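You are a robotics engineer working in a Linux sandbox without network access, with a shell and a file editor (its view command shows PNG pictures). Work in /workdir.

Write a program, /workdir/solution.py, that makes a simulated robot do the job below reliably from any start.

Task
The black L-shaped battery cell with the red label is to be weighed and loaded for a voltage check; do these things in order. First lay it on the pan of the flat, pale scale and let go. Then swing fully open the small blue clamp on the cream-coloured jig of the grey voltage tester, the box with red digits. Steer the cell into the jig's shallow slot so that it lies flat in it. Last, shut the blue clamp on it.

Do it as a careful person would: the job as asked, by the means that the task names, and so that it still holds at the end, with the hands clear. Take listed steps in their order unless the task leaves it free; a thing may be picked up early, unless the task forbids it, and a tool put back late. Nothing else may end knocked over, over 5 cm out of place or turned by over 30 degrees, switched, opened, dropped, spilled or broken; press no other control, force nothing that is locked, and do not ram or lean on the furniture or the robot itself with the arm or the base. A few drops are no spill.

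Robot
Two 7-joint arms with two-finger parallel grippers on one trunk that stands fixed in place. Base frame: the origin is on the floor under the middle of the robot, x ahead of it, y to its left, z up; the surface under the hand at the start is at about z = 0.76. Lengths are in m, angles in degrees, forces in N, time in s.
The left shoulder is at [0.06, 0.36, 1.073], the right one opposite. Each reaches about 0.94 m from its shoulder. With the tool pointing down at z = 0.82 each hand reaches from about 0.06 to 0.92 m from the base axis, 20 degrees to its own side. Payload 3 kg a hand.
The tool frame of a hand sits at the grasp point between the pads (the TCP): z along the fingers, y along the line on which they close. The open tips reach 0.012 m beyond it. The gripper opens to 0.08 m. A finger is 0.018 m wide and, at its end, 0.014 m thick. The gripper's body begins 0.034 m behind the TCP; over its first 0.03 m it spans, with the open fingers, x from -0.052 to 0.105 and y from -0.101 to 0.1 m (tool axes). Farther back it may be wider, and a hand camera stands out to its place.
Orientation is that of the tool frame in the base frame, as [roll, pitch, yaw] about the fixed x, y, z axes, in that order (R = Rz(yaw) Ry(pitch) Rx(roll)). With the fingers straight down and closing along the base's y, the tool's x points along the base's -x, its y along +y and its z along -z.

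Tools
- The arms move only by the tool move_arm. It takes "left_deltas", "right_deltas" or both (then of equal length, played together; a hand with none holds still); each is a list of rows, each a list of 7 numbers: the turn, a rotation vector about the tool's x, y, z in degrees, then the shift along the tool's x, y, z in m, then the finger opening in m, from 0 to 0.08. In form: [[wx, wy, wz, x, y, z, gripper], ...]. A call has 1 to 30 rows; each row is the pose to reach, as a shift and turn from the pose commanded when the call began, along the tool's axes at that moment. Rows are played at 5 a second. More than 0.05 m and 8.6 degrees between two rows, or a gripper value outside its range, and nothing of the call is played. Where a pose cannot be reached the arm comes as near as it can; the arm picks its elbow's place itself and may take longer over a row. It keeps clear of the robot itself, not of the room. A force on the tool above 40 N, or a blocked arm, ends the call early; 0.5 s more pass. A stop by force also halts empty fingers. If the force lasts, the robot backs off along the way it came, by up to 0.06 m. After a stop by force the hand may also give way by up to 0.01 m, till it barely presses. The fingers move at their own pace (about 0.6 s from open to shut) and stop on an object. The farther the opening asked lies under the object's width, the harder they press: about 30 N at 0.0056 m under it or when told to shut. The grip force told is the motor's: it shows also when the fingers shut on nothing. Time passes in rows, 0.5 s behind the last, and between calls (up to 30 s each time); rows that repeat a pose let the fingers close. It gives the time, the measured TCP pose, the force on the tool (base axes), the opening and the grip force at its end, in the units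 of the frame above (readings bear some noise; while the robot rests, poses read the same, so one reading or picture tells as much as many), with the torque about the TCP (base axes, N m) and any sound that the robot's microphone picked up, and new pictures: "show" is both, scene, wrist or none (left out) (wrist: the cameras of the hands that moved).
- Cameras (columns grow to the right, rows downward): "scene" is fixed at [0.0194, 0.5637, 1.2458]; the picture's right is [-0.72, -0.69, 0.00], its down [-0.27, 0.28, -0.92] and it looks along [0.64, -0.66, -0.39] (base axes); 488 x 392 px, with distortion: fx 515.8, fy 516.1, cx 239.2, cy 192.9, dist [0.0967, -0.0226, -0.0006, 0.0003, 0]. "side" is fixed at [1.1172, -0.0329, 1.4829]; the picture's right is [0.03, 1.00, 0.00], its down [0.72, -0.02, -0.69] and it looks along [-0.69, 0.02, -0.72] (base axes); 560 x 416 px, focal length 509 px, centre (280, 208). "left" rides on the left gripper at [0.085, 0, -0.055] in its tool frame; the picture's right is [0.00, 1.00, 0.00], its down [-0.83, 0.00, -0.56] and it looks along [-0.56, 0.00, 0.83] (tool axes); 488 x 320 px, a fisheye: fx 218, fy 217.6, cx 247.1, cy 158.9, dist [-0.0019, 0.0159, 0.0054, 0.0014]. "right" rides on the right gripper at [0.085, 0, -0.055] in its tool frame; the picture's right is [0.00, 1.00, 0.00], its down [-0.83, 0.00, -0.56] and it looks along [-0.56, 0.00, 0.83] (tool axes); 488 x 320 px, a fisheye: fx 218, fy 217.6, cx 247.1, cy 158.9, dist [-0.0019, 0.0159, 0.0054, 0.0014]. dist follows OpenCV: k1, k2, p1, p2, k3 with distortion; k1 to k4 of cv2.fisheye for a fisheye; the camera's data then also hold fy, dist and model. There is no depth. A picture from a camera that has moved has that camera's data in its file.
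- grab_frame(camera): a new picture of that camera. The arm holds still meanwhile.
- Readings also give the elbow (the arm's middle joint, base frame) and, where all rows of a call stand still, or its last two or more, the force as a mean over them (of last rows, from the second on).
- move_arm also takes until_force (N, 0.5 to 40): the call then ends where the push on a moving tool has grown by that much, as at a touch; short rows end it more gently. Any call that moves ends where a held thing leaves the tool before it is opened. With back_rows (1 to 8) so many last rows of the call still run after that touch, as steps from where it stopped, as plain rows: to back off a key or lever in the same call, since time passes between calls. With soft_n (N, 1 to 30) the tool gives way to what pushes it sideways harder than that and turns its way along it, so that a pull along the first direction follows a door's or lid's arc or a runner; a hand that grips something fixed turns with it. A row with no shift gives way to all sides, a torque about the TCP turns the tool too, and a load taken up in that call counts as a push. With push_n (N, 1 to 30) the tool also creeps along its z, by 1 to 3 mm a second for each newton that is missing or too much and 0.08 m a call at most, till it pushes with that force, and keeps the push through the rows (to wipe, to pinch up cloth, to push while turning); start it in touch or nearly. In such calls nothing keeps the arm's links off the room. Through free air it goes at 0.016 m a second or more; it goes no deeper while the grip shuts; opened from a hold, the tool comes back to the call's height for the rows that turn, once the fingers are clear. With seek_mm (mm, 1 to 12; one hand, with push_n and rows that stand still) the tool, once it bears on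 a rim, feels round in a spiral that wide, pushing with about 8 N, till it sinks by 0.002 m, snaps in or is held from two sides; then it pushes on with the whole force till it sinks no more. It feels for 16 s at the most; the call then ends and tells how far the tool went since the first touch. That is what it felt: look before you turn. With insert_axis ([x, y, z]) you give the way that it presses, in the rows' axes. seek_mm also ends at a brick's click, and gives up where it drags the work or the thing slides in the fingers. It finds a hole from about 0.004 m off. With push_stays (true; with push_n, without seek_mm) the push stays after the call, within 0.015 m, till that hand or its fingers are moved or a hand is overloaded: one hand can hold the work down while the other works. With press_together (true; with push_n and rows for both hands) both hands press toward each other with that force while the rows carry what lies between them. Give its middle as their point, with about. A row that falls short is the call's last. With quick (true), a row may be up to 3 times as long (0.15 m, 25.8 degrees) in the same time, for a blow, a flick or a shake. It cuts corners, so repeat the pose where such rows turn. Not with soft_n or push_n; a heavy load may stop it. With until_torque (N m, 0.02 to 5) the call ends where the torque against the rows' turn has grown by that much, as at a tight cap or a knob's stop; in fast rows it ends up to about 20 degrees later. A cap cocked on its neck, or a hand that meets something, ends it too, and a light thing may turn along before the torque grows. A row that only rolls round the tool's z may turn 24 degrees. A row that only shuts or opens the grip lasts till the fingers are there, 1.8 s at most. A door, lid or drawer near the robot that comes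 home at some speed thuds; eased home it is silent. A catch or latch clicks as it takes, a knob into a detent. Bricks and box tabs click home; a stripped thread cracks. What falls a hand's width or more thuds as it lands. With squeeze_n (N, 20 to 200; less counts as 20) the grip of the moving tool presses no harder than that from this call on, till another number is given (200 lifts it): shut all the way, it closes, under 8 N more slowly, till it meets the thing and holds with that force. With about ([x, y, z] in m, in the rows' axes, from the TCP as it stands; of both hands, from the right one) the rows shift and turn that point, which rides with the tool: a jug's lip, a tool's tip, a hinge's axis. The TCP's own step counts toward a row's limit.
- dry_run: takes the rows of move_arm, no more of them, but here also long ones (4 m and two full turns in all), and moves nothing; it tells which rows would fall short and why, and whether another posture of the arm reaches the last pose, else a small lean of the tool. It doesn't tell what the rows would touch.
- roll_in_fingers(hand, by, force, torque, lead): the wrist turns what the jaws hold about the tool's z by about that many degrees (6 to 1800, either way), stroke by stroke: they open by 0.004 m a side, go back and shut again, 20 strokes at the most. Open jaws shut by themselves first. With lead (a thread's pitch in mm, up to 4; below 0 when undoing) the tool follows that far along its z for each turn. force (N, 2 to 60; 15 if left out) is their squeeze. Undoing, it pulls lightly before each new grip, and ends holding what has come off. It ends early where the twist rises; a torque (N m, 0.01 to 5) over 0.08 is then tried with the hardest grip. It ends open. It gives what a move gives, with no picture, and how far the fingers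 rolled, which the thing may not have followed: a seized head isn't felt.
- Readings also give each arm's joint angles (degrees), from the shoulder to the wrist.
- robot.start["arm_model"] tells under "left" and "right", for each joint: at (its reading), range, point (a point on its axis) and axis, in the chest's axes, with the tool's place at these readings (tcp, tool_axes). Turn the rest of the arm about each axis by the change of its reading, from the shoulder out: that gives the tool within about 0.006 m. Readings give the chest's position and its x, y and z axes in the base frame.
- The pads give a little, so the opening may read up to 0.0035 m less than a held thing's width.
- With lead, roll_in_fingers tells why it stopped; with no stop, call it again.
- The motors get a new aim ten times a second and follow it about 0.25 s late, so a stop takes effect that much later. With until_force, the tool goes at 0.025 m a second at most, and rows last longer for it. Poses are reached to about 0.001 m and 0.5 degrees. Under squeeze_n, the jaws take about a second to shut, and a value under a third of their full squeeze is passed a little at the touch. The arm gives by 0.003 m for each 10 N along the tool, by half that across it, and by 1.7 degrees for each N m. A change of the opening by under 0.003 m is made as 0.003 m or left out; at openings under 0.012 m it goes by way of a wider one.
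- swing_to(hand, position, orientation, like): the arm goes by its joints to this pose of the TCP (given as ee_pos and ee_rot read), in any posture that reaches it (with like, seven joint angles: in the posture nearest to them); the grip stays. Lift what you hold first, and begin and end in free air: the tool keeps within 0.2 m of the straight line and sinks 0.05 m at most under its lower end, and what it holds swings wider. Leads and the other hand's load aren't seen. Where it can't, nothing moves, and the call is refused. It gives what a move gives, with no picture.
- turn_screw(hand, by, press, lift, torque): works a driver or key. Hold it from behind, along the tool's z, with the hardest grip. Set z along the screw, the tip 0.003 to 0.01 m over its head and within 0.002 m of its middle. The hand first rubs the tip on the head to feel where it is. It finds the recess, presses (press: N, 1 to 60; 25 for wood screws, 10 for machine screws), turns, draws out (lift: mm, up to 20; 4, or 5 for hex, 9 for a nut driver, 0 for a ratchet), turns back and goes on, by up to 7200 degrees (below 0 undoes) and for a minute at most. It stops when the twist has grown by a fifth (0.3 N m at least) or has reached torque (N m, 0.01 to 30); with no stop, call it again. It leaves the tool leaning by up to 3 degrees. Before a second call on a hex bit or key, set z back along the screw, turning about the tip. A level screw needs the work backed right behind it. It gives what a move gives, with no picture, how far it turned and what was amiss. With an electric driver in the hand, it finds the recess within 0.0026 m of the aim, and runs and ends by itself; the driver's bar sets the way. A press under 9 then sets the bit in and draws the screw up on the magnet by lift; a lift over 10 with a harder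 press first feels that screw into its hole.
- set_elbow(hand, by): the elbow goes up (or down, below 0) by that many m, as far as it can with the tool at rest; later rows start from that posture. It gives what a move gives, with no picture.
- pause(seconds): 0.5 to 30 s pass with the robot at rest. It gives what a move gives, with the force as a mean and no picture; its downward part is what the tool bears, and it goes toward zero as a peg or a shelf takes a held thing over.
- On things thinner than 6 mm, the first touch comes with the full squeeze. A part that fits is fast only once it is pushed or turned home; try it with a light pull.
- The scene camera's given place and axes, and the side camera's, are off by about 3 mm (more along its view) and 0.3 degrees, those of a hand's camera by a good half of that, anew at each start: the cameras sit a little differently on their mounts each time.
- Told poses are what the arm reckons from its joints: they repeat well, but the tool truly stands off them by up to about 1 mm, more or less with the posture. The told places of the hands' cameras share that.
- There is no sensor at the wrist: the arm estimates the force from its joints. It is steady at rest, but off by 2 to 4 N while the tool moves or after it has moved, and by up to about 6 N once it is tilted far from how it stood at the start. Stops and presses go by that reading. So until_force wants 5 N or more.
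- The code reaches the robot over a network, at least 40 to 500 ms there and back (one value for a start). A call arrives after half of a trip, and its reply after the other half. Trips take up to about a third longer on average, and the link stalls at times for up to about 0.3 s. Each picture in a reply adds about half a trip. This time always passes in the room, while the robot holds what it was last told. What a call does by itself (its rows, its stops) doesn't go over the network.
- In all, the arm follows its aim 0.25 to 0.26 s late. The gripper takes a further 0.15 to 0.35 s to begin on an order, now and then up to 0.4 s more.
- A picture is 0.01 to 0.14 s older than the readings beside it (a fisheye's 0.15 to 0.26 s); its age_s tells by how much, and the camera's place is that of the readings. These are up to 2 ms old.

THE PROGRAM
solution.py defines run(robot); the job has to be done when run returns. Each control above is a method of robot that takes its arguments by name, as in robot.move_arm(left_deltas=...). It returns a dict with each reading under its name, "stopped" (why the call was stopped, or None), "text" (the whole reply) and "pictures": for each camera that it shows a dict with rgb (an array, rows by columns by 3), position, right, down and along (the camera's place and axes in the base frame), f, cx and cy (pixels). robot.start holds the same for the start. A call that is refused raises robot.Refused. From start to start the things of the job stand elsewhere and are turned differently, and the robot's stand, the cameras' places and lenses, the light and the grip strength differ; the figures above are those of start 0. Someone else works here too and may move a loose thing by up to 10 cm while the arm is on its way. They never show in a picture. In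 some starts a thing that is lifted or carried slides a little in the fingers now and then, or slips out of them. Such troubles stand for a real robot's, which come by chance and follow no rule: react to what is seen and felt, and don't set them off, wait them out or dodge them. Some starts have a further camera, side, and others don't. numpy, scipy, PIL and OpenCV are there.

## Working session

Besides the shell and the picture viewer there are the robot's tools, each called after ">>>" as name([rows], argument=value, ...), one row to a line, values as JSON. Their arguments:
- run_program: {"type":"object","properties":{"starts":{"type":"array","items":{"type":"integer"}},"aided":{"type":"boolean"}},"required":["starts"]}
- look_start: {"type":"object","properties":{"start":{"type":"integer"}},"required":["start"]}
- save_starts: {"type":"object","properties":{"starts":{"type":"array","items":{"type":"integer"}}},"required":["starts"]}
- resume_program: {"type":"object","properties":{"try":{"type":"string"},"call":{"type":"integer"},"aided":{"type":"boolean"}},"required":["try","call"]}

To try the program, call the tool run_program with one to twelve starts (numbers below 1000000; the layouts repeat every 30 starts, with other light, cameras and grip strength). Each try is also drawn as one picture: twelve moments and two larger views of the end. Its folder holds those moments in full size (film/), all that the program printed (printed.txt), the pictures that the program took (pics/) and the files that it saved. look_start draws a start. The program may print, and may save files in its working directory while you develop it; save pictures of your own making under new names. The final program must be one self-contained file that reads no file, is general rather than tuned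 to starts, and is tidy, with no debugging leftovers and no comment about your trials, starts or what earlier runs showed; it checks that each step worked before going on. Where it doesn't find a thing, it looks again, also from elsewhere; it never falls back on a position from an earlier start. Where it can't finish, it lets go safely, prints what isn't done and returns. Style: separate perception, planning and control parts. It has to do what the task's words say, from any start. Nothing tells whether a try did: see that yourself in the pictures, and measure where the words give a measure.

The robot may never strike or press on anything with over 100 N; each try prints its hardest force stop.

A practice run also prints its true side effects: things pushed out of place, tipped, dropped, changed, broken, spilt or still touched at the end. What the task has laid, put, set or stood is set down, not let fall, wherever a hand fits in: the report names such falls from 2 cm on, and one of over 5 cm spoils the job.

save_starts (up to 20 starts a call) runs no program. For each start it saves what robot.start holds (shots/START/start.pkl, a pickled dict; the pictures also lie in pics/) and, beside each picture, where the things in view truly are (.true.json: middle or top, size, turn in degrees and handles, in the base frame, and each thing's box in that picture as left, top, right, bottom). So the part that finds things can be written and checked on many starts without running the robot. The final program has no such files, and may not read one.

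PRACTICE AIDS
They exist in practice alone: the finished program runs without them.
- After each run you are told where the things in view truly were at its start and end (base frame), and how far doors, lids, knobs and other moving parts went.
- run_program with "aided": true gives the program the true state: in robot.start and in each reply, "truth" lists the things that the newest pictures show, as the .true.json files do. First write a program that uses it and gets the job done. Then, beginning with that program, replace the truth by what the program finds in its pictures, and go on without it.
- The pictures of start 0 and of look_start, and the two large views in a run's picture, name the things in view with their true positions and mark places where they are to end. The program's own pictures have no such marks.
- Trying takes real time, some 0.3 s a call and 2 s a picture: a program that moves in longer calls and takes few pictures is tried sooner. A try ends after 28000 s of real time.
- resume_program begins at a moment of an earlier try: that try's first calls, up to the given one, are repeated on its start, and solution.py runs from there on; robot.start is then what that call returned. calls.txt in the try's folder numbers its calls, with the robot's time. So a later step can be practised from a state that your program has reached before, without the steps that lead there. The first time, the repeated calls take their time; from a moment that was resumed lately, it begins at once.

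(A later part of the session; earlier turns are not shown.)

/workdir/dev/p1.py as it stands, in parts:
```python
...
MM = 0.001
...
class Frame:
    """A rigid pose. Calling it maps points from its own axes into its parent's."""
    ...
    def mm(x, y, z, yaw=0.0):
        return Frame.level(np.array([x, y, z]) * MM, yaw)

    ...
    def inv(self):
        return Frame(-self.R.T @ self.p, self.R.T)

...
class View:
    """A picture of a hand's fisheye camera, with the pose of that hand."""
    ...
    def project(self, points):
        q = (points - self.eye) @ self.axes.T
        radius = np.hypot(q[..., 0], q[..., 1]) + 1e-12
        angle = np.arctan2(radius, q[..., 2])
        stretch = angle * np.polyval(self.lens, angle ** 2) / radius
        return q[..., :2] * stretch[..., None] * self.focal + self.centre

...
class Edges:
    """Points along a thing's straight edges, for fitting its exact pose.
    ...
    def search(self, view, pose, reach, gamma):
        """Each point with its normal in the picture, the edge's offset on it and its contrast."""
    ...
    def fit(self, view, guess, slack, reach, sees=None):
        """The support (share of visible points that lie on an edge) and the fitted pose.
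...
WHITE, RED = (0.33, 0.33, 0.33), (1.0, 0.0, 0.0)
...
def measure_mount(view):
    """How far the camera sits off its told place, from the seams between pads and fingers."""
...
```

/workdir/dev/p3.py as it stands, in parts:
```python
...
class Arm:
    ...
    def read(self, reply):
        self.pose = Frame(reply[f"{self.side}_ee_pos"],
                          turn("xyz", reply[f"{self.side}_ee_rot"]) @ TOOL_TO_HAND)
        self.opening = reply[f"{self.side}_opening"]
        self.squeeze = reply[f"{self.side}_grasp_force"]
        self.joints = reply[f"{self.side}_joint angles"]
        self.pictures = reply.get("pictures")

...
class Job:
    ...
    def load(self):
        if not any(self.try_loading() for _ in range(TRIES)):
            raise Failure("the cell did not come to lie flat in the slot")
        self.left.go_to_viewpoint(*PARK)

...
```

```bash
cd /workdir; python3 dev/summ.py runs/015_*; sed -n 14,75p runs/015_start28/log.txt | cut -c1-230
```

```text
015_start19 SURVEY g0 pick+ low0.59 pan+ cl2.0 cl61.0 g0 pick+ line4 low0.07 slot+ cl61.0 <['heard: click']> cl2.0
015_start20 SURVEY g0 swing pick- g0 pick+ low0.48 pan+ cl1.0 cl62.0 g0 pick+ line5 low0.64 slot+ cl62.0 <['heard: click']> cl0.0
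015_start21 SURVEY g0 pick+ low0.76 pan+ cl1.0 cl62.0 g0 pick+ line2 low0.52 slot+ cl61.0 <['heard: click']> cl-1.0
015_start22 SURVEY g0 pick+ low0.79 pan+ cl0.0 cl62.0 g0 pick+ line2 low0.71 slot+ cl62.0 <['heard: click']> cl-1.0
015_start24 SURVEY g0 pick+ low0.72 pan+ cl1.0 cl62.0 g0 pick+ line3 low0.88 slot+ swing cl62.0 <['heard: click']> cl1.0
015_start25 SURVEY g2 pick+ aside SLIP giveback refind g0 pick+ low0.46 pan+ cl1.0 cl61.0 g0 pick+ line2 low0.77 slot+ swing cl62.0 <['heard: click']> cl-1.0
015_start26 SURVEY g0 swing pick- g0 pick- g0 swing pick+ low0.72 pan+ cl0.0 cl61.0 g0 pick+ line6 low0.39 slot+ cl61.0 <['heard: click']> cl-1.0
015_start27 SURVEY g0 swing pick- g0 pick+ low0.52 pan+ cl1.0 cl62.0 g0 pick+ line2 low0.78 slot+ cl61.0 <['heard: click']> cl-1.0
015_start28 SURVEY g0 swing NO:track_lying_cell pick- refind g0 pick+ aside low-2.7 g0 pick+ aside low-2.8 g0 pick+ aside low-2.8 g0 pick+ aside low-3.4 g0 pick+ aside low-3.2 g0 pick+ aside low-2.4 g0 pick+ aside low-3.0 g0 pick+ aside low-2.6 g0 pick+ aside low-2.9 g0 pick+ aside low-3.0 g0 pick+ aside low-2.9
< find cell -> [453.9 -138.1 759.9 y35.1 t0.0] (13.6s)
< find scale -> [701.6 171.8 777.0 y-0.0 t0.0] (2.8s)
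< find jig -> [648.0 -181.1 779.2 y-0.2 t0.0] (3.9s)
< survey -> None (20.8s)
> try_weighing
> pick
< choose_grip [453.9 -138.1 759.9 y35.1 t0.0] [701.6 171.8 777.0 y-0.0 t0.0] [648.0 -181.1 779.2 y-0.2 t0.0] -> 0 (0.0s)
   #11 t35.9 l n11 g0.046  [ 452.9 -153.9  999.8] [ 180.    -0.1 -145. ] F [-0.5 -1.   0.7] op 0.0461 0.1 q [ 34  22  21 101  -9  59  93]  
   #12 t37.0 l n3 g0.046  [ 452.7 -153.3 1060.2] [-179.9   -0.1 -145. ] F [-0.1 -2.4 -0.7] op 0.0461 0.1 q [34 19 22 96 -7 66 92]  
   #13 t38.4 l SWING [53. 17.  0. 96.  0. 66. 88.] [ 452.8 -153.1 1060.1] q [52 18  0 97  0 66 88] 
   #14 t40.3 l n7 g0.046  [ 453.4 -153.7  851.8] [ 180.    -0.1 -145. ] F [-0.5  1.1  0.8] op 0.0461 0.1 q [ 52  33   1 105  -1  42  88]  
   #15 look left v4 [453.2 -153.8 852.2 y35.0 t0.1] TRUE [0.455, -0.138, 0.762] y35.0 t0
< track_lying_cell [453.9 -138.1 759.9 y35.1 t0.0] -> [458.7 -138.9 758.6 y34.4 t0.0] (0.9s)
   #16 t43.2 l n3 g0.046  [ 458.  -154.3  796.5] [-180.    -0.1 -145.5] F [ 0.2 -0.8  0.1] op 0.0461 0.2 q [ 52  40   1 103  -1  37  87]  
   #17 look left v5 [458.0 -154.3 796.6 y34.5 t0.1] TRUE [0.522, -0.146, 0.762] y40.0 t0
< track_lying_cell [458.7 -138.9 758.6 y34.4 t0.0] -> None (2.4s)
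< pick -> False (3.4s)
> pick
> find_cell_again
   #18 t48.4 l n7 g0.08  [ 457.2 -155.1  999.8] [ 179.9    0.4 -145.5] F [ 0.4 -1.9 -0.7] op 0.0799 0.0 q [ 51  21   1 100  -1  59  88]  
   #19 look left v6 [457.3 -155.2 999.6 y34.5 t0.4] TRUE [0.522, -0.146, 0.762] y40.0 t0
< find cell 0.25 -> [524.6 -147.3 760.0 y39.8 t0.0] (1.1s)
< find_cell_again -> None (1.1s)
< choose_grip [524.6 -147.3 760.0 y39.8 t0.0] [701.6 171.8 777.0 y-0.0 t0.0] [648.0 -181.1 779.2 y-0.2 t0.0] -> 0 (0.0s)
   #20 t51.4 l n3 g0.046  [ 525.9 -162.8  999.2] [ 179.8    0.  -140.3] F [-2.3 -2.3  1.7] op 0.0461 0.2 q [49 31  0 86  0 64 88]  
   #21 t53.0 l n5 g0.046  [ 524.9 -163.5  852.2] [-179.7   -0.3 -140.3] F [-0.1 -0.8  0. ] op 0.0461 0.1 q [48 42  0 91  0 48 88]  
   #22 look left v7 [524.8 -163.6 852.4 y39.7 t0.4] TRUE [0.522, -0.146, 0.762] y40.0 t0
< track_lying_cell [524.6 -147.3 760.0 y39.8 t0.0] -> [524.7 -147.1 759.1 y40.3 t0.0] (0.9s)
   #23 t55.9 l n3 g0.046  [ 525.3 -163.   797.4] [-179.9    0.2 -139.8] F [ 0.7 -1.6  0.8] op 0.0461 0.1 q [49 47  0 89  0 43 88]  
   #24 look left v8 [525.3 -162.9 797.5 y40.2 t0.2] TRUE [0.522, -0.146, 0.762] y40.0 t0
< track_lying_cell [524.7 -147.1 759.1 y40.3 t0.0] -> [525.3 -146.4 758.1 y40.3 t0.0] (0.9s)
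   #25 t58.5 l n2 g0.046  [ 525.8 -162.1  794.7] [ 179.6    0.  -139.3] F [ 0.  -1.7  1.2] op 0.0461 0.0 q [49 48  0 89  0 44 89]  
   #26 t61.8 l n18 g0.046 {'until_force': 6} [ 526.7 -162.8  772.5] [-180.     0.2 -139.8] F [-0.5 -1.2  2.8] op 0.0461 0.5 q [49 50  0 88  0 42 88] row 14 (left hand): F changed by as much as  
   #27 t62.8 l n2 g0.046  [ 526.8 -162.9  772.5] [-179.9    0.2 -139.8] F [-0.2 -1.3  2.3] op 0.0461 0.1 q [49 50  0 88  0 42 88]  
   #28 t64.7 l n5 g0.0 {'squeeze_n': 25} [ 527.2 -161.9  772.9] [-179.7   -0.1 -139.9] F [-0.4 -1.7  1.1] op 0.0349 24.8 q [48 50  0 88  0 41 88]  
   #29 t66.1 l n4 g0.0  [ 526.6 -161.8  806.9] [ 179.9    0.  -139.9] F [-0.2 -1.6 -1.3] op 0.0349 25.4 q [49 46  0 89  0 44 88]  
   #30 look left v9 [526.6 -161.8 806.6 y40.1 t0.1] TRUE [0.523, -0.148, 0.796] y41.0 t1
< track held [527.3 -148.0 791.7 y40.7 t0.6] -> [527.3 -148.0 791.6 y40.7 t0.6] (0.3s)
< track_held_cell [8.5 13.2 -14.7 y0.2 t0.3] -> [527.3 -148.0 791.6 y40.7 t0.6] (1.1s)
< pick -> True (4.0s)
> put_aside
   #31 t69.2 l n3 g0.0  [ 464.9 -140.3  807.4] [ 179.9    0.  -139.9] F [ 0.3 -0.1 -0.7] op 0.0349 24.3 q [ 51  38   0 105   0  37  91]  
   #32 t73.9 l n21 g0.0  [ 454.  -151.3  806.3] [180.    0.1  82.4] F [ 0.5 -0.1 -0.3] op 0.0349 25.0 q [ 29  42  25 104 -26  40 -29]  
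   #33 look left v10 [454.0 -151.4 806.4 y-97.6 t0.1] TRUE [0.466, -0.159, 0.796] y-97.0 t0
< track held [463.8 -162.8 791.4 y-96.8 t0.6] -> [463.8 -162.8 791.4 y-96.8 t0.6] (0.2s)
< track_held_cell [9.4 10.1 -15.0 y0.6 t0.5] -> [463.8 -162.8 791.4 y-96.8 t0.6] (1.0s)
   #34 t80.4 l n21 g0.0 {'until_force': 6} [ 452.3 -150.7  772.7] [180.    0.   81.9] F [-0.6 -1.1  1.9] op 0.0349 24.9 q [ 30  46  24 103 -28  38 -28] row 21 (left hand): F changed by as much as  
< lower [462.0 -162.0 760.0 y-97.2 t0.0] -> -2.773601531990577 (0.0s)
   #35 t82.4 l n5 g0.046  [ 452.3 -150.7  772.7] [180.   0.  82.] F [-0.3 -1.2  1.7] op 0.0461 0.0 q [ 30  46  24 103 -28  37 -28]  
   #36 t83.8 l n4 g0.046  [ 452.5 -150.2  842. ] [180.   0.  82.] F [ 0.3 -1.2  0.6] op 0.0461 0.1 q [ 27  38  27 105 -24  43 -30]  
< put_aside -> True (1.0s)
> pick
< choose_grip [462.0 -162.0 760.0 y-97.2 t0.0] [701.6 171.8 777.0 y-0.0 t0.0] [648.0 -181.1 779.2 y-0.2 t0.0] -> 0 (0.0s)
   #37 t84.7 l n2 g0.046  [ 450.3 -151.7  853. ] [180.    0.   82.5] F [ 1.  -1.3  0. ] op 0.0461 0.1 q [ 27  37  28 105 -24  44 -30]  
   #38 look left v11 [450.3 -151.7 853.0 y-97.5 t0.0] TRUE [0.464, -0.158, 0.762] y-97.0 t0
< track_lying_cell [462.0 -162.0 760.0 y-97.2 t0.0] -> [462.0 -160.6 758.9 y-97.4 t0.0] (0.8s)
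   #39 t87.5 l n3 g0.046  [ 451.2 -148.5  796.5] [180.    0.   82.5] F [-0.6 -0.8  1.3] op 0.0461 0.0 q [ 29  42  25 104 -27  39 -28]  
   #40 look left v12 [451.0 -148.8 796.7 y-97.5 t0.0] TRUE [0.464, -0.158, 0.762] y-97.0 t0
< track_lying_cell [462.0 -160.6 758.9 y-97.4 t0.0] -> [462.1 -161.2 758.2 y-97.5 t0.0] (0.7s)
   #41 t89.9 l n2 g0.046  [ 450.7 -150.8  793.5] [180.    0.   82.5] F [-0.2 -0.4  1.3] op 0.0461 0.1 q [ 29  43  24 104 -27  39 -28]  
   #42 t93.7 l n18 g0.046 {'until_force': 6} [ 451.1 -150.1  772.3] [180.    0.   82.5] F [ 0.3 -0.8  1.2] op 0.0461 0.0 q [ 30  45  23 103 -28  37 -28] row 16 (left hand): F changed by as much as  
   #43 t94.6 l n2 g0.046  [ 451.2 -150.2  772.3] [180.    0.   82.5] F [ 0.1 -0.8  1.3] op 0.0461 0.1 q [ 30  46  23 103 -28  37 -28]  
```

View /workdir/runs/015_start28/film.png

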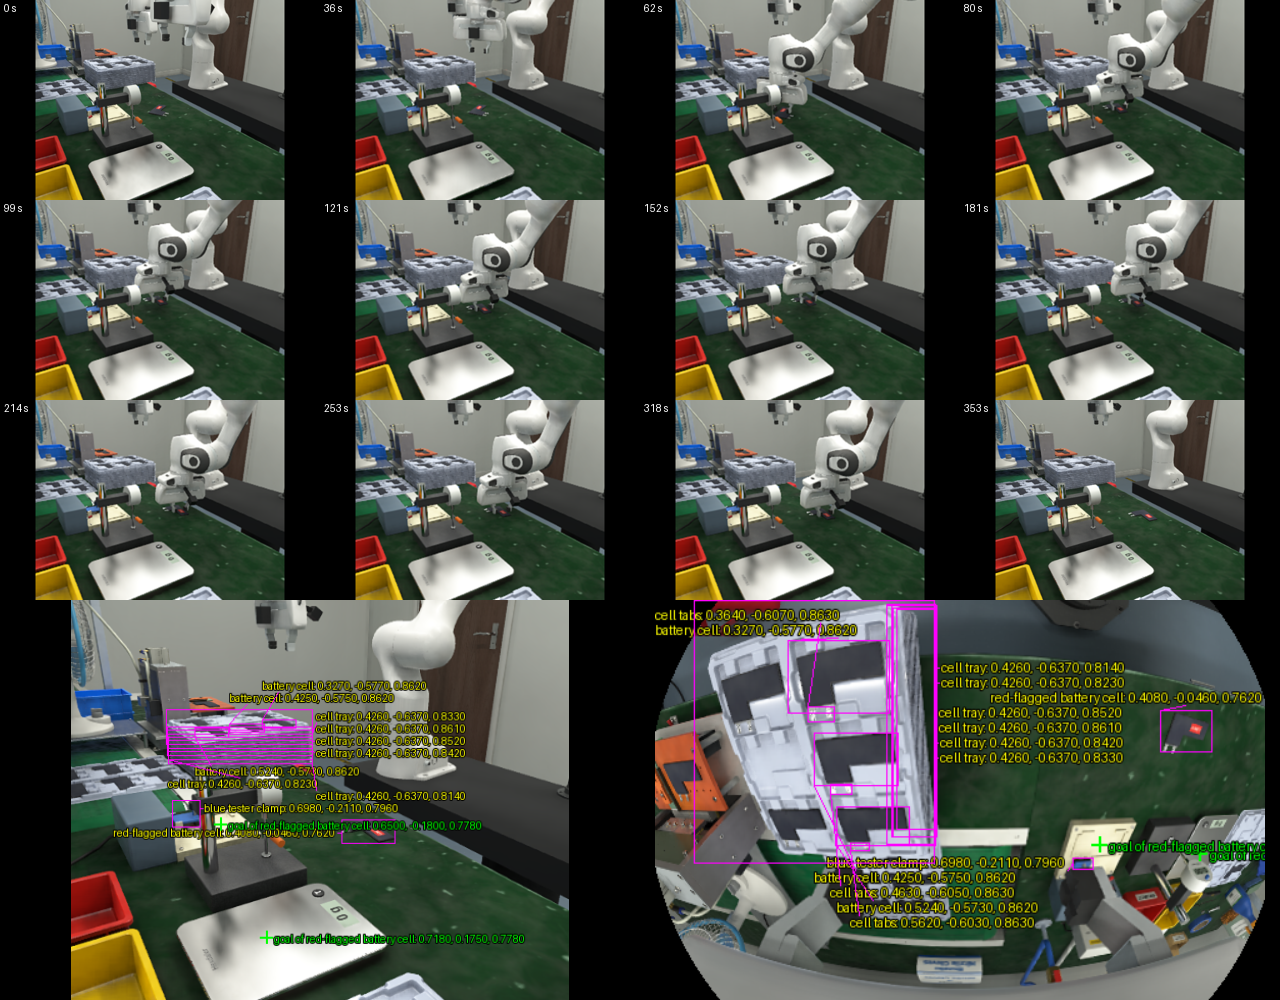

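```bash
cd /workdir; grep -H "measure_mount" runs/01[2-5]_*/log.txt | cut -c1-120; sed -n 1,13p runs/015_start28/log.txt | cut -c1-200
```

```text
runs/012_start0/log.txt:< measure_mount -> [0.5 2.4 1.3] (0.0s)
runs/012_start0/log.txt:< measure_mount -> [-0.   0.7 -1.6] (0.0s)
runs/012_start1/log.txt:< measure_mount -> [-0.1  0.5  1.5] (0.0s)
runs/012_start1/log.txt:< measure_mount -> [0.4 1.1 2.8] (0.0s)
runs/012_start2/log.txt:< measure_mount -> [1.3 1.6 0.1] (0.0s)
runs/012_start2/log.txt:< measure_mount -> [-2.7 -0.8  1.4] (0.0s)
runs/012_start4/log.txt:< measure_mount -> [ 3.5 -0.3 -2.3] (0.0s)
runs/012_start4/log.txt:< measure_mount -> [0.3 1.1 1.7] (0.0s)
runs/012_start5/log.txt:< measure_mount -> [-2.  -1.5  2.5] (0.0s)
runs/012_start5/log.txt:< measure_mount -> [ 2.5 -0.1 -2.2] (0.0s)
runs/012_start6/log.txt:< measure_mount -> [-0.6 -1.   0.5] (0.0s)
runs/012_start6/log.txt:< measure_mount -> [-0.9  0.4  0.8] (0.0s)
runs/013_start10/log.txt:< measure_mount -> [ 1.9 -0.3  1.2] (0.0s)
runs/013_start10/log.txt:< measure_mount -> [-0.4  0.5 -1.1] (0.0s)
runs/013_start11/log.txt:< measure_mount -> [ 0.8  0.3 -3.1] (0.0s)
runs/013_start11/log.txt:< measure_mount -> [-0.1  0.8  2.9] (0.0s)
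runs/013_start12/log.txt:< measure_mount -> [ 1.9  1.5 -2.5] (0.0s)
runs/013_start12/log.txt:< measure_mount -> [ 0.  -0.4  2.1] (0.0s)
runs/013_start13/log.txt:< measure_mount -> [-1.2 -1.3 -2.6] (0.0s)
runs/013_start13/log.txt:< measure_mount -> [ 2.5  0.9 -1.3] (0.0s)
runs/013_start14/log.txt:< measure_mount -> [-1.  -1.1  4.4] (0.0s)
runs/013_start14/log.txt:< measure_mount -> [1.2 3.8 1.4] (0.0s)
runs/013_start15/log.txt:< measure_mount -> [-0.4 -1.  -4.2] (0.0s)
runs/013_start15/log.txt:< measure_mount -> [ 0.6 -1.2 -0.2] (0.0s)
runs/013_start17/log.txt:< measure_mount -> [ 0.9  1.3 -0.2] (0.0s)
runs/013_start17/log.txt:< measure_mount -> [-0.1  0.4  0.7] (0.0s)
runs/013_start8/log.txt:< measure_mount -> [ 1.3  0.6 -2.8] (0.0s)
runs/013_start8/log.txt:< measure_mount -> [-0.3  0.6  0.2] (0.0s)
runs/014_start0/log.txt:< measure_mount -> [0.5 2.4 1.4] (0.0s)
runs/014_start0/log.txt:< measure_mount -> [ 0.4  0.8 -1.3] (0.0s)
runs/014_start1/log.txt:< measure_mount -> [-0.1  0.4  1.5] (0.0s)
runs/014_start1/log.txt:< measure_mount -> [0.4 1.  3. ] (0.0s)
runs/015_start19/log.txt:< measure_mount -> [-0.2  0.4  0.3] (0.0s)
runs/015_start19/log.txt:< measure_mount -> [ 0.5 -0.2  1.1] (0.0s)
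runs/015_start20/log.txt:< measure_mount -> [-0.5 -1.3  0.2] (0.0s)
runs/015_start20/log.txt:< measure_mount -> [-0.4 -0.9 -0.6] (0.0s)
runs/015_start21/log.txt:< measure_mount -> [ 2.6 -0.4 -2. ] (0.0s)
runs/015_start21/log.txt:< measure_mount -> [-0.3 -1.8  1.1] (0.0s)
runs/015_start22/log.txt:< measure_mount -> [-0.2 -1.3  1.1] (0.0s)
runs/015_start22/log.txt:< measure_mount -> [ 2.3  0.3 -2.3] (0.0s)
runs/015_start24/log.txt:< measure_mount -> [-1.4 -0.7  2. ] (0.0s)
runs/015_start24/log.txt:< measure_mount -> [0.2 0.  0.8] (0.0s)
runs/015_start25/log.txt:< measure_mount -> [0.  0.9 2.7] (0.0s)
runs/015_start25/log.txt:< measure_mount -> [ 1.8 -0.3 -1.3] (0.0s)
runs/015_start26/log.txt:< measure_mount -> [-3.  -0.3  2.2] (0.0s)
runs/015_start26/log.txt:< measure_mount -> [ 0.3  1.4 -0.6] (0.0s)
runs/015_start27/log.txt:< measure_mount -> [-1.1  0.4  2.6] (0.0s)
runs/015_start27/log.txt:< measure_mount -> [-1.7  0.2  0.3] (0.0s)
runs/015_start28/log.txt:< measure_mount -> [ 1.1  0.2 -0.4] (0.0s)
runs/015_start28/log.txt:< measure_mount -> [-1.1 -0.8  2.7] (0.0s)
> survey
   #1 t1.4 r n4 g0.08  [ 449.7 -200.  1079.7] [180.  -19.7 179.8] F [ 2.7 -1.2 -1.6] op 0.0799 0.0 q [ 10 -11   9 127   8  83  16]  
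   #2 look right v0 [449.6 -200.3 1079.8 y-0.2 t19.8] TRUE [0.455, -0.138, 0.762] y35.0 t0
< measure_mount -> [ 1.1  0.2 -0.4] (0.0s)
   #3 t3.8 r n5 g0.08  [ 480.  -199.8 1080.2] [-179.9    2.7 -179.8] F [ 1.7 -0.5 -0.8] op 0.0799 0.0 q [ 10 -19  11 138   3  58  18]  
   #4 look right v1 [480.1 -199.8 1080.2 y0.3 t2.7] TRUE [0.455, -0.138, 0.762] y35.0 t0
   #5 t6.7 r n8 g0.08  [ 379.6 -449.6 1079.1] [-180.     0.3 -179.9] F [ 2.1  1.  -1.6] op 0.0799 0.0 q [ -4 -41 -11 154  -8  66  -9]  
   #6 t7.7 r n2 g0.08  [ 380.  -449.6 1080.3] [179.8  -0.2 179.6] F [ 2.1  1.5 -1.5] op 0.0799 0.0 q [ -4 -41 -11 154  -7  67  -9]  
   #7 t9.2 l n5 g0.08  [ 449.6  200.1 1080.8] [-179.9  -19.9  179.8] F [ 0.2 -1.1 -1.4] op 0.0799 0.0 q [ 18 -11   1 127   7  83  17]  
   #8 look left v2 [450.1 200.0 1080.6 y-0.2 t20.0] TRUE [0.455, -0.138, 0.762] y35.0 t0
< measure_mount -> [-1.1 -0.8  2.7] (0.0s)
   #9 t11.6 l n5 g0.08  [ 479.6  200.2 1079.6] [ 179.9    2.9 -179.7] F [-1.4 -2.5 -0.9] op 0.0799 0.1 q [ 17 -19   4 138   0  58  21]  
   #10 look left v3 [479.5 200.1 1079.5 y0.3 t2.9] TRUE [0.455, -0.138, 0.762] y35.0 t0
```

```bash
cd /workdir; cat > dev/t34.py <<'EOF'
import sys, pickle, numpy as np, cv2
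exec(open('/workdir/dev/p1.py').read())
np.set_printoptions(precision=1, suppress=True, linewidth=200)
V = pickle.load(open(sys.argv[1]+'/views.pkl','rb'))
ims=[]
for i,(n, cam, p, Hp, HR, op, T) in enumerate(V[:16]):
    v = View(p, Frame(Hp,HR), op)
    m = measure_mount(v)
    print(i, cam, op, None if m is None else m*1e3)
    if cam=='left' and i in (2,3,6,7):
        im = cv2.resize(p['rgb'], None, fx=4, fy=4, interpolation=cv2.INTER_CUBIC)
        for err,col in ((np.zeros(3),(0,255,0)),(m,(255,0,255))):
            if err is None: continue
            w = View(p, Frame(Hp,HR), op, err)
            for side in (-1,1):
                apex = np.array([-9, side * (op / MM / 2 + 9.4), 4.3])
                for way in ((0, 0, -14), (17, 0, 0)):
                    a,b = (w.project(w.hand(np.array([apex, apex+way])*MM))+0.5)*4-0.5
                    cv2.line(im, tuple(map(int,a)), tuple(map(int,b)), col, 1)
        ims.append(im[600:1100, 300:1700])
cv2.imwrite('dev/rect.png', np.vstack(ims[:3])[..., ::-1])
EOF
python3 dev/t34.py runs/015_start28
```

```text
0 right 0.0799 [ 1.1  0.2 -0.4]
1 right 0.0799 [ 1.6  0.2 -0.7]
2 left 0.0799 [-1.1 -0.8  2.7]
3 left 0.0799 None
4 left 0.0461 None
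5 left 0.0461 [-4.1  1.6  6.4]
6 left 0.0799 [-4.2  1.8  5.3]
7 left 0.0461 [-4.3  1.8  6.3]
8 left 0.0461 [-4.6  1.6  6.1]
9 left 0.0349 [-4.1  1.7  6.5]
10 left 0.0349 [-4.7  0.7  6.6]
11 left 0.0461 [-4.8  0.6  6.2]
12 left 0.0461 [-5.2  0.7  6.4]
13 left 0.0349 [-4.5  0.8  6.7]
14 left 0.0349 [-4.7  0.4  6.7]
15 left 0.0461 [-5.1  0.4  6.3]
```

View /workdir/dev/rect.png

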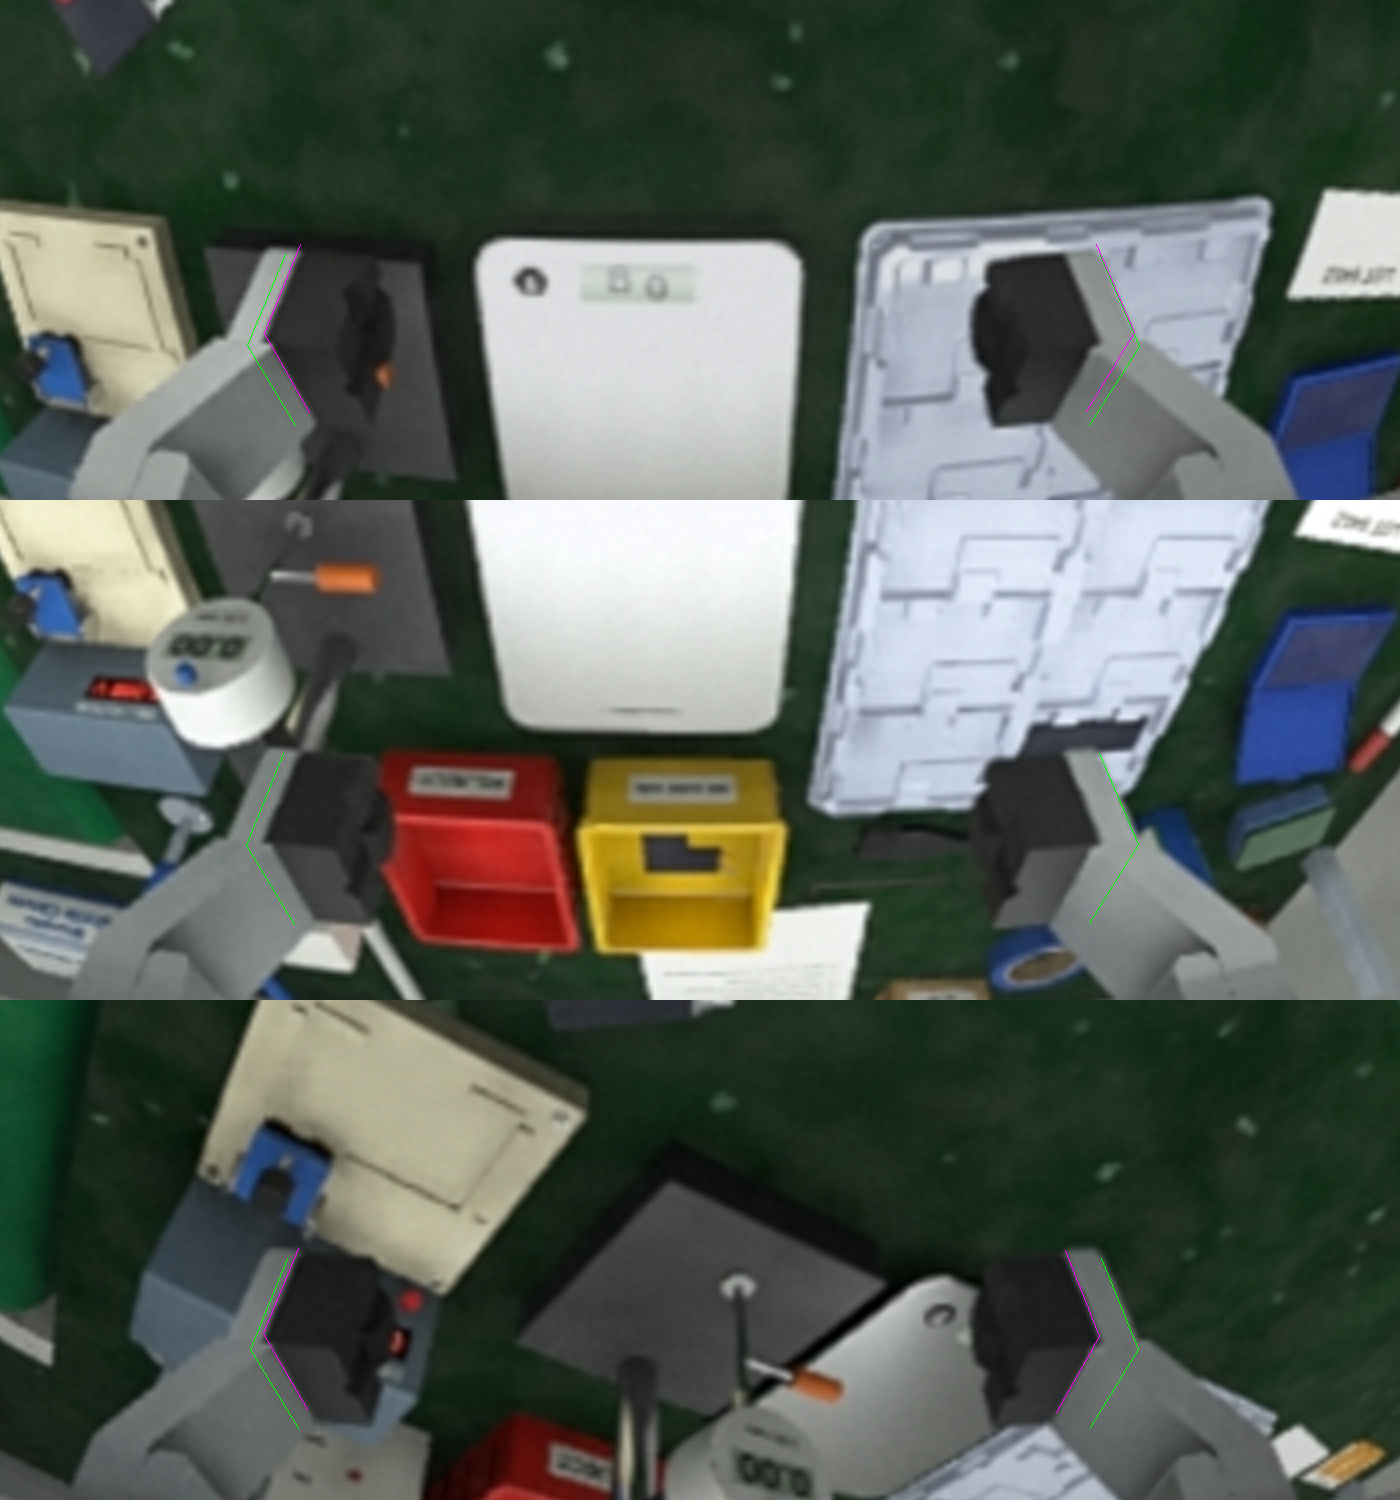

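```bash
cd /workdir; cat > dev/t35.py <<'EOF'
import sys, pickle, glob, time, numpy as np, cv2
exec(open('/workdir/dev/p1.py').read())
np.set_printoptions(precision=1, suppress=True, linewidth=200)
def mm2(view):
    segments = []
    for side in (-1, 1):
        apex = np.array([-9, side * (view.opening / MM / 2 + 9.4), 4.3])
        segments += [(apex, apex + way, (0, -side, 0), 0, WHITE) for way in ((0, 0, -14), (17, 0, 0))]
    seams = Edges(segments, 1.2, 2)
    fits=[seams.fit(view, view.hand @ Frame.mm(0.7*d, y, -0.7*d), (5, 5, 5, 0.01, 0.01, 0.01), 4, sees=lambda points: np.ones(len(points), bool)) for d in (-10,-5,0,5,10) for y in (-3,0,3)]
    out={}
    for s,seen in fits:
        e=-(view.hand.inv() @ seen).p*1e3
        _,_,off,con=seams.search(view, seen, 0.8, 2.2)
        k=next((k for k in out if np.linalg.norm(np.array(k)-e)<1), tuple(e.round(1)))
        out.setdefault(k,[]).append((round(s,2), round(float(np.percentile(con,25)),1)))
    return sorted([(max(v),len(v),k) for k,v in out.items()], reverse=True)
t=time.time()
for d in sorted(glob.glob('runs/01[2-5]_*')):
    V = pickle.load(open(d+'/views.pkl','rb'))
    for cam in ('left','right'):
        rows=[]
        for i,(n, c, p, Hp, HR, op, T) in enumerate(V):
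            if c==cam and op>0.07 and len(rows)<3:
                r=mm2(View(p, Frame(Hp,HR), op)); rows.append(r)
        best=np.array([r[0][2] for r in rows]); spread=abs(best-np.median(best,0)).max()
        second=max([r[1][0][0] for r in rows if len(r)>1] or [0])
        if spread>0.9 or second>0.8 or min(r[0][0][0] for r in rows)<0.9:
            print(d[5:], cam, f'{spread:.1f}', *[f"\n     {r[0][0]} n{r[0][1]} {np.array(r[0][2])} | "+(f"{r[1][0]} n{r[1][1]} {np.array(r[1][2])}" if len(r)>1 else '') for r in rows])
print(time.time()-t)
EOF
python3 dev/t35.py
```

```text
012_start0 left 0.1 
     (1.0, 24.2) n3 [-0.   0.7 -1.6] | (0.94, 6.4) n2 [-7.9 -4.2  3.1] 
     (1.0, 22.4) n4 [ 0.3  0.8 -1.4] | (0.77, 12.8) n1 [-7.   5.7  3.3]
012_start0 right 0.4 
     (1.0, 27.3) n5 [0.5 2.4 1.3] | (0.81, 3.0) n4 [-6.7 -2.2  6.5] 
     (1.0, 35.4) n4 [0.6 2.4 1.2] | (0.69, 0.7) n1 [ 8.9 -3.5 -4.9] 
     (1.0, 25.5) n5 [1.  2.4 1.6] | (0.67, 1.1) n3 [-6.1 -2.2  6.7]
012_start1 left 0.2 
     (1.0, 30.7) n4 [0.4 1.1 2.8] | (0.9, 6.3) n3 [-7.3 -3.8  8. ] 
     (1.0, 30.7) n4 [0.8 1.3 2.8] | (0.73, 6.9) n3 [-6.5 -3.4  7.8]
012_start1 right 0.2 
     (1.0, 28.0) n5 [-0.1  0.5  1.5] | (0.81, 2.5) n2 [-8.2 -4.5  6.6] 
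     (1.0, 33.9) n5 [-0.2  0.4  1.3] | (0.73, 10.8) n2 [-7.1  5.1  6.3] 
     (1.0, 24.5) n4 [-0.1  0.4  1.1] | (0.79, 5.1) n2 [-7.3  5.2  6. ]
012_start2 left 0.3 
     (1.0, 37.7) n4 [-2.7 -0.8  1.4] | (0.81, 6.5) n1 [-10.4  -5.6   6.4] 
     (1.0, 31.9) n4 [-2.1 -0.9  1.6] | (0.79, 16.1) n2 [-9.6  3.8  6.5]
012_start2 right 0.2 
     (1.0, 32.5) n4 [1.3 1.6 0.1] | (1.0, 4.8) n3 [-6.2 -3.1  5. ] 
     (1.0, 29.8) n5 [1.7 1.5 0.3] | (0.73, 9.8) n1 [-5.4  6.4  5.2] 
     (1.0, 23.5) n4 [1.5 1.4 0.3] | (0.77, 2.5) n2 [-5.5 -3.2  5.2]
012_start4 left 0.2 
     (1.0, 25.0) n4 [0.3 1.1 1.7] | (0.85, 6.0) n3 [-7.2 -3.7  6.7] 
     (1.0, 19.0) n5 [0.4 0.8 1.7] | (0.75, 2.8) n2 [ 5.7  4.3 -2. ]
012_start4 right 0.3 
     (1.0, 31.9) n5 [ 3.5 -0.3 -2.3] | (0.87, 3.0) n2 [-3.9 -5.2  2.3] 
     (1.0, 32.7) n5 [ 3.7 -0.2 -2.6] | (0.73, 13.2) n2 [-3.3  4.5  2. ] 
     (1.0, 23.4) n5 [ 3.6 -0.3 -2.8] | (0.79, 3.8) n2 [-3.5  4.4  1.8]
012_start5 left 0.3 
     (1.0, 34.2) n3 [ 2.5 -0.1 -2.2] | (0.83, 7.2) n2 [-4.8 -4.9  2.3] 
     (1.0, 24.2) n5 [ 2.5  0.5 -2.7] | (0.77, 10.5) n3 [-4.6 -4.2  1.8]
012_start5 right 0.4 
     (1.0, 27.4) n4 [-2.  -1.5  2.5] | (0.9, 4.2) n1 [-9.8 -6.4  7.5] 
     (1.0, 24.3) n4 [-2.  -1.2  2.1] | (0.73, 9.5) n2 [-9.2  3.4  7.1] 
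     (1.0, 17.8) n4 [-1.7 -1.3  2.1] | (0.81, 4.1) n3 [-8.9  3.2  7.1]
012_start6 left 0.6 
     (1.0, 33.5) n3 [-0.9  0.4  0.8] | (0.87, 6.0) n1 [-8.5 -4.4  5.7] 
     (1.0, 29.8) n5 [-1.   0.   0.6] | (0.81, 2.1) n1 [ 7.2  5.2 -4.8] 
     (1.0, 21.6) n6 [-1.3  1.   0.5] | (0.73, 14.4) n2 [-8.7 -3.8  5.3]
012_start6 right 0.3 
     (1.0, 26.2) n4 [-0.6 -1.   0.5] | (0.92, 5.3) n2 [-8.2  3.9  5.4] 
     (1.0, 27.9) n4 [-0.4 -0.8  0.3] | (0.81, 9.1) n2 [-7.9  4.   5.2] 
     (1.0, 21.8) n3 [-0.1 -1.   0.4] | (0.88, 4.7) n2 [-7.7  3.9  5.2]
013_start10 left 0.2 
     (1.0, 39.6) n4 [-0.4  0.5 -1.1] | (0.88, 2.6) n2 [ 3.   2.7 -3.3] 
     (1.0, 33.1) n4 [-0.1  0.3 -1.1] | (0.73, 16.1) n1 [-7.2  4.9  3.6]
013_start10 right 0.2 
     (1.0, 36.4) n3 [ 1.9 -0.3  1.2] | (0.88, 4.8) n2 [-5.9 -5.5  6.2] 
     (1.0, 35.7) n5 [ 2.  -0.2  1. ] | (0.81, 10.7) n2 [-4.7  4.3  5.8] 
     (1.0, 28.1) n6 [ 2.  -0.3  1. ] | (0.83, 6.2) n2 [-4.9  4.3  5.9]
013_start11 left 0.4 
     (1.0, 36.9) n6 [-0.   0.8  2.9] | (0.88, 2.2) n3 [ 3.5 -1.5  0.5] 
     (1.0, 28.5) n6 [0.2 0.6 2.6] | (0.73, 17.3) n1 [-7.   5.4  7.6] 
     (1.0, 39.4) n7 [-0.3  0.2  2.5] | (0.87, 14.5) n2 [-8.1 -4.6  7.7]
013_start11 right 0.2 
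     (1.0, 28.4) n4 [ 0.8  0.3 -3.1] | (0.9, 6.8) n2 [-6.9  5.3  1.5] 
     (1.0, 30.5) n3 [ 0.9  0.4 -3. ] | (0.77, 15.4) n1 [-6.2  5.2  1.7] 
     (1.0, 23.6) n4 [ 1.1  0.1 -3. ] | (0.81, 5.1) n3 [-6.2  5.   1.6]
013_start12 left 0.2 
     (1.0, 25.0) n5 [ 0.  -0.4  2.1] | (0.87, 4.7) n1 [-7.6 -5.4  7.2] 
     (1.0, 17.1) n5 [ 0.4 -0.6  2.4] | (0.75, 7.3) n2 [-6.8  4.   7.4]
013_start12 right 0.2 
     (1.0, 30.0) n4 [ 1.9  1.5 -2.5] | (0.9, 2.1) n1 [ 4.1 -0.1 -4. ] 
     (1.0, 28.5) n4 [ 2.1  1.4 -2.6] | (0.67, 0.1) n1 [-8.9 -5.7  4.7] 
     (1.0, 22.7) n4 [ 2.2  1.7 -2.7] | (0.71, 1.9) n2 [-4.7 -2.8  1.9]
013_start13 left 0.2 
     (1.0, 32.8) n4 [ 2.5  0.9 -1.4] | (0.92, 7.8) n4 [-5.1 -3.9  3.4] 
     (1.0, 28.7) n4 [ 2.9  0.4 -1.8] | (0.83, 14.8) n1 [-3.6  5.   2.8]
013_start13 right 0.4 
     (1.0, 24.4) n3 [-1.2 -1.3 -2.6] | (0.83, 7.0) n2 [-8.6  3.4  2. ] 
     (1.0, 27.4) n4 [-0.9 -1.3 -2.5] | (0.85, 12.4) n2 [-8.1  3.4  2.2] 
     (1.0, 18.7) n3 [-1.  -1.  -2.1] | (0.81, 3.6) n2 [-8.2  3.6  2.5]
013_start14 left 0.2 
     (1.0, 29.1) n3 [1.2 3.8 1.4] | (0.83, 6.1) n3 [-6.2 -0.8  6.5] 
     (1.0, 31.7) n3 [1.6 3.8 1.4] | (0.75, 1.2) n1 [-1.4  1.8 -0.6]
013_start14 right 0.4 
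     (1.0, 26.1) n6 [-1.  -1.1  4.4] | (0.87, 8.1) n1 [-8.6  3.7  9.7] 
     (1.0, 32.4) n5 [-0.5 -0.9  4.1] | (0.81, 1.7) n1 [ 1.9 -2.4  2.5] 
     (1.0, 23.0) n5 [-0.9 -0.8  4.2] | (0.83, 6.7) n1 [-8.5  4.   9.5]
013_start15 left 0.1 
     (1.0, 29.1) n2 [ 0.6 -1.2 -0.2] | (0.9, 5.7) n1 [-7.2 -6.3  4.6] 
     (1.0, 21.5) n3 [ 0.8 -1.3 -0.4] | (0.77, 14.0) n3 [-6.   3.2  4.4]
013_start17 left 1.0 
     (1.0, 24.5) n4 [-0.1  0.4  0.7] | (0.85, 5.5) n2 [-7.8 -4.5  5.5] 
     (1.0, 21.2) n4 [-0.2  0.4  1. ] | (0.85, 9.5) n1 [-6.8  4.8  5.8] 
     (1.0, 21.5) n4 [-0.2 -0.6  0.4] | (0.79, 9.5) n2 [-7.5  4.1  5.3]
013_start8 left 0.1 
     (1.0, 37.1) n4 [-0.3  0.6  0.2] | (0.94, 8.8) n2 [-8.1 -4.3  5.1] 
     (1.0, 31.2) n4 [-0.2  0.6  0.4] | (0.77, 1.6) n1 [ 2.2 -1.  -1.2]
013_start8 right 0.3 
     (1.0, 32.1) n3 [ 1.3  0.6 -2.8] | (0.83, 8.3) n1 [-6.   5.4  1.8] 
     (0.96, 35.4) n4 [ 1.6  0.9 -3. ] | (0.75, 2.8) n3 [ 6.7 -2.4 -6. ] 
     (1.0, 27.9) n4 [ 1.6  0.8 -2.6] | (0.85, 4.7) n1 [-5.8  5.7  2. ]
014_start0 left 0.3 
     (1.0, 24.1) n4 [ 0.4  0.8 -1.3] | (0.9, 5.9) n2 [-7.6 -4.1  3.5] 
     (1.0, 22.8) n5 [ 0.3  0.6 -1.3] | (0.81, 11.9) n1 [-6.5  5.3  3.4] 
     (1.0, 24.0) n4 [-0.   0.8 -1.5] | (0.88, 6.3) n2 [-7.7 -4.   3.3]
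014_start1 left 0.4 
     (1.0, 29.9) n6 [0.4 1.  3. ] | (0.87, 5.9) n1 [-7.2 -3.9  8.1] 
     (1.0, 32.2) n5 [0.8 0.9 2.7] | (0.73, 16.0) n1 [-6.4  5.7  7.7] 
     (1.0, 27.0) n7 [0.2 1.4 2.9] | (0.79, 4.2) n1 [-7.3  6.3  8. ]
015_start19 left 0.3 
     (1.0, 38.8) n5 [ 0.5 -0.2  1.1] | (0.9, 9.7) n2 [-7.1 -5.2  6. ] 
     (1.0, 29.8) n5 [ 1.1 -0.3  1.5] | (0.73, 14.7) n2 [-5.8  4.3  6.4]
015_start19 right 0.3 
     (1.0, 34.9) n5 [-0.2  0.4  0.3] | (0.88, 2.8) n2 [-7.8 -4.5  5.3] 
     (1.0, 37.5) n5 [0.3 0.7 0.6] | (0.88, 2.5) n1 [ 2.6 -0.9 -1.1] 
     (1.0, 30.6) n5 [0.1 0.8 0.5] | (0.9, 8.8) n2 [-7.7  5.8  5.4]
015_start20 left 0.2 
     (1.0, 35.5) n3 [-0.4 -0.9 -0.6] | (0.88, 5.8) n1 [-8.4 -5.9  4.2] 
     (1.0, 33.5) n4 [-0.4 -0.5 -0.5] | (0.79, 1.9) n1 [ 2.4 -2.3 -2.2]
015_start20 right 0.3 
     (1.0, 24.3) n5 [-0.5 -1.3  0.2] | (0.83, 4.4) n3 [-8.1  3.4  5. ] 
     (1.0, 27.1) n4 [-0.2 -1.3  0.4] | (0.73, 11.9) n3 [-7.3  3.2  5.3] 
     (1.0, 21.2) n5 [-0.2 -1.   0.4] | (0.77, 3.0) n2 [-7.4  3.6  5.3]
015_start21 left 0.1 
     (1.0, 31.8) n4 [-0.3 -1.8  1.1] | (0.81, 2.5) n1 [ 3.3 -4.  -1. ] 
     (1.0, 24.5) n5 [-0.  -1.8  1.1] | (0.73, 15.1) n3 [-7.2  2.7  5.9]
015_start21 right 0.3 
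     (1.0, 23.6) n4 [ 2.6 -0.4 -2. ] | (0.83, 4.6) n3 [-4.8  4.5  2.6] 
     (1.0, 27.2) n3 [ 2.8 -0.5 -2. ] | (0.73, 13.0) n2 [-4.2  4.2  2.6] 
     (1.0, 21.6) n4 [ 2.6 -0.1 -2.1] | (0.75, 3.0) n3 [-4.   4.4  2.3]
015_start22 left 0.2 
     (1.0, 23.9) n3 [ 2.3  0.3 -2.3] | (0.83, 5.5) n3 [-4.7 -4.5  2.4] 
     (1.0, 24.8) n4 [ 2.6  0.1 -2.1] | (0.75, 1.2) n2 [ 7.3  3.3 -5.2]
015_start22 right 0.3 
     (1.0, 27.3) n4 [-0.2 -1.3  1.1] | (0.9, 8.0) n3 [-7.9  3.5  6.1] 
     (0.96, 33.7) n5 [-0.1 -0.9  1. ] | (0.75, 1.5) n2 [ 4.9 -3.9 -2.2] 
     (1.0, 27.9) n6 [ 0.2 -1.2  1.4] | (0.9, 6.9) n3 [-7.4  3.5  6.4]
015_start24 left 0.1 
     (1.0, 23.7) n4 [0.2 0.  0.8] | (0.9, 5.6) n2 [-7.8 -4.9  5.7] 
     (1.0, 19.7) n5 [ 0.4 -0.1  0.6] | (0.75, 11.8) n2 [-6.7  4.6  5.4]
015_start24 right 0.5 
     (1.0, 27.6) n3 [-1.4 -0.7  2. ] | (0.87, 2.1) n1 [ 0.9 -2.3  0.2] 
     (1.0, 30.1) n5 [-0.9 -0.4  1.8] | (0.75, 11.7) n3 [-8.   4.2  6.8] 
     (1.0, 22.1) n6 [-0.6 -0.3  2. ] | (0.83, 3.3) n3 [-8.   4.4  7.1]
015_start25 left 0.4 
     (1.0, 32.0) n3 [ 1.8 -0.3 -1.3] | (0.83, 6.4) n2 [-5.5 -5.1  3.5] 
     (1.0, 29.3) n4 [ 2.2 -0.2 -1.5] | (0.75, 7.2) n2 [-4.7 -4.8  3.2] 
     (1.0, 24.0) n7 [ 2.4  0.  -1.1] | (0.71, 11.0) n2 [-4.8  4.8  3.5]
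015_start25 right 0.4 
     (1.0, 26.1) n5 [0.  0.9 2.7] | (0.87, 7.0) n1 [-7.9  5.9  7.9] 
     (1.0, 26.2) n6 [0.1 0.3 3. ] | (0.79, 2.1) n1 [0.1 0.3 0.1] 
     (1.0, 19.7) n5 [0.1 0.5 3. ] | (0.85, 4.8) n1 [-7.2  5.4  8.2]
015_start26 left 0.2 
     (1.0, 34.7) n3 [ 0.3  1.4 -0.6] | (0.9, 6.9) n2 [-7.5 -3.5  4.2] 
     (1.0, 21.3) n3 [ 0.2  1.7 -0.6] | (0.73, 6.1) n3 [-7.2 -3.   4.2]
015_start26 right 0.5 
     (1.0, 33.0) n5 [-3.  -0.3  2.2] | (0.9, 4.1) n1 [-11.1  -5.2   7.1] 
     (1.0, 27.9) n5 [-2.5  0.2  2.4] | (0.79, 7.9) n1 [-9.5  4.8  7.5] 
     (1.0, 21.6) n5 [-2.5 -0.1  2.6] | (0.85, 2.9) n1 [-9.5  4.4  7.6]
015_start27 left 0.3 
     (1.0, 35.1) n3 [-1.7  0.2  0.3] | (0.88, 7.4) n2 [-9.7 -4.9  5.2] 
     (1.0, 26.9) n5 [-1.1  0.3  0.3] | (0.75, 7.6) n2 [-8.9 -4.7  5.1]
015_start27 right 0.3 
     (1.0, 29.3) n6 [-1.1  0.4  2.6] | (0.88, 7.2) n1 [-9.1  5.4  7.7] 
     (1.0, 24.1) n6 [-0.6  0.4  2.4] | (0.75, 1.9) n2 [-8.6 -4.5  7.6] 
     (1.0, 22.4) n6 [-0.9  0.4  2.5] | (0.87, 4.9) n1 [-8.5  5.3  7.6]
015_start28 left 0.7 
     (1.0, 23.1) n4 [-4.9  1.6  5.2] | (0.87, 1.7) n1 [-2.6  3.   3.6] 
     (1.0, 22.1) n4 [-5.   1.4  5.2] | (0.65, 1.2) n4 [-1.3 -0.9  2.7] 
     (1.0, 19.2) n5 [-4.2  1.8  5.3] | (0.81, 1.6) n1 [-1.9  3.2  3.7]
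015_start28 right 0.2 
     (1.0, 19.7) n5 [ 1.1  0.2 -0.4] | (0.81, 6.6) n2 [-6.4  5.1  4.4] 
     (1.0, 25.1) n5 [ 1.6  0.2 -0.7] | (0.77, 1.8) n2 [ 6.3 -2.8 -3.6]
15.029201745986938
```

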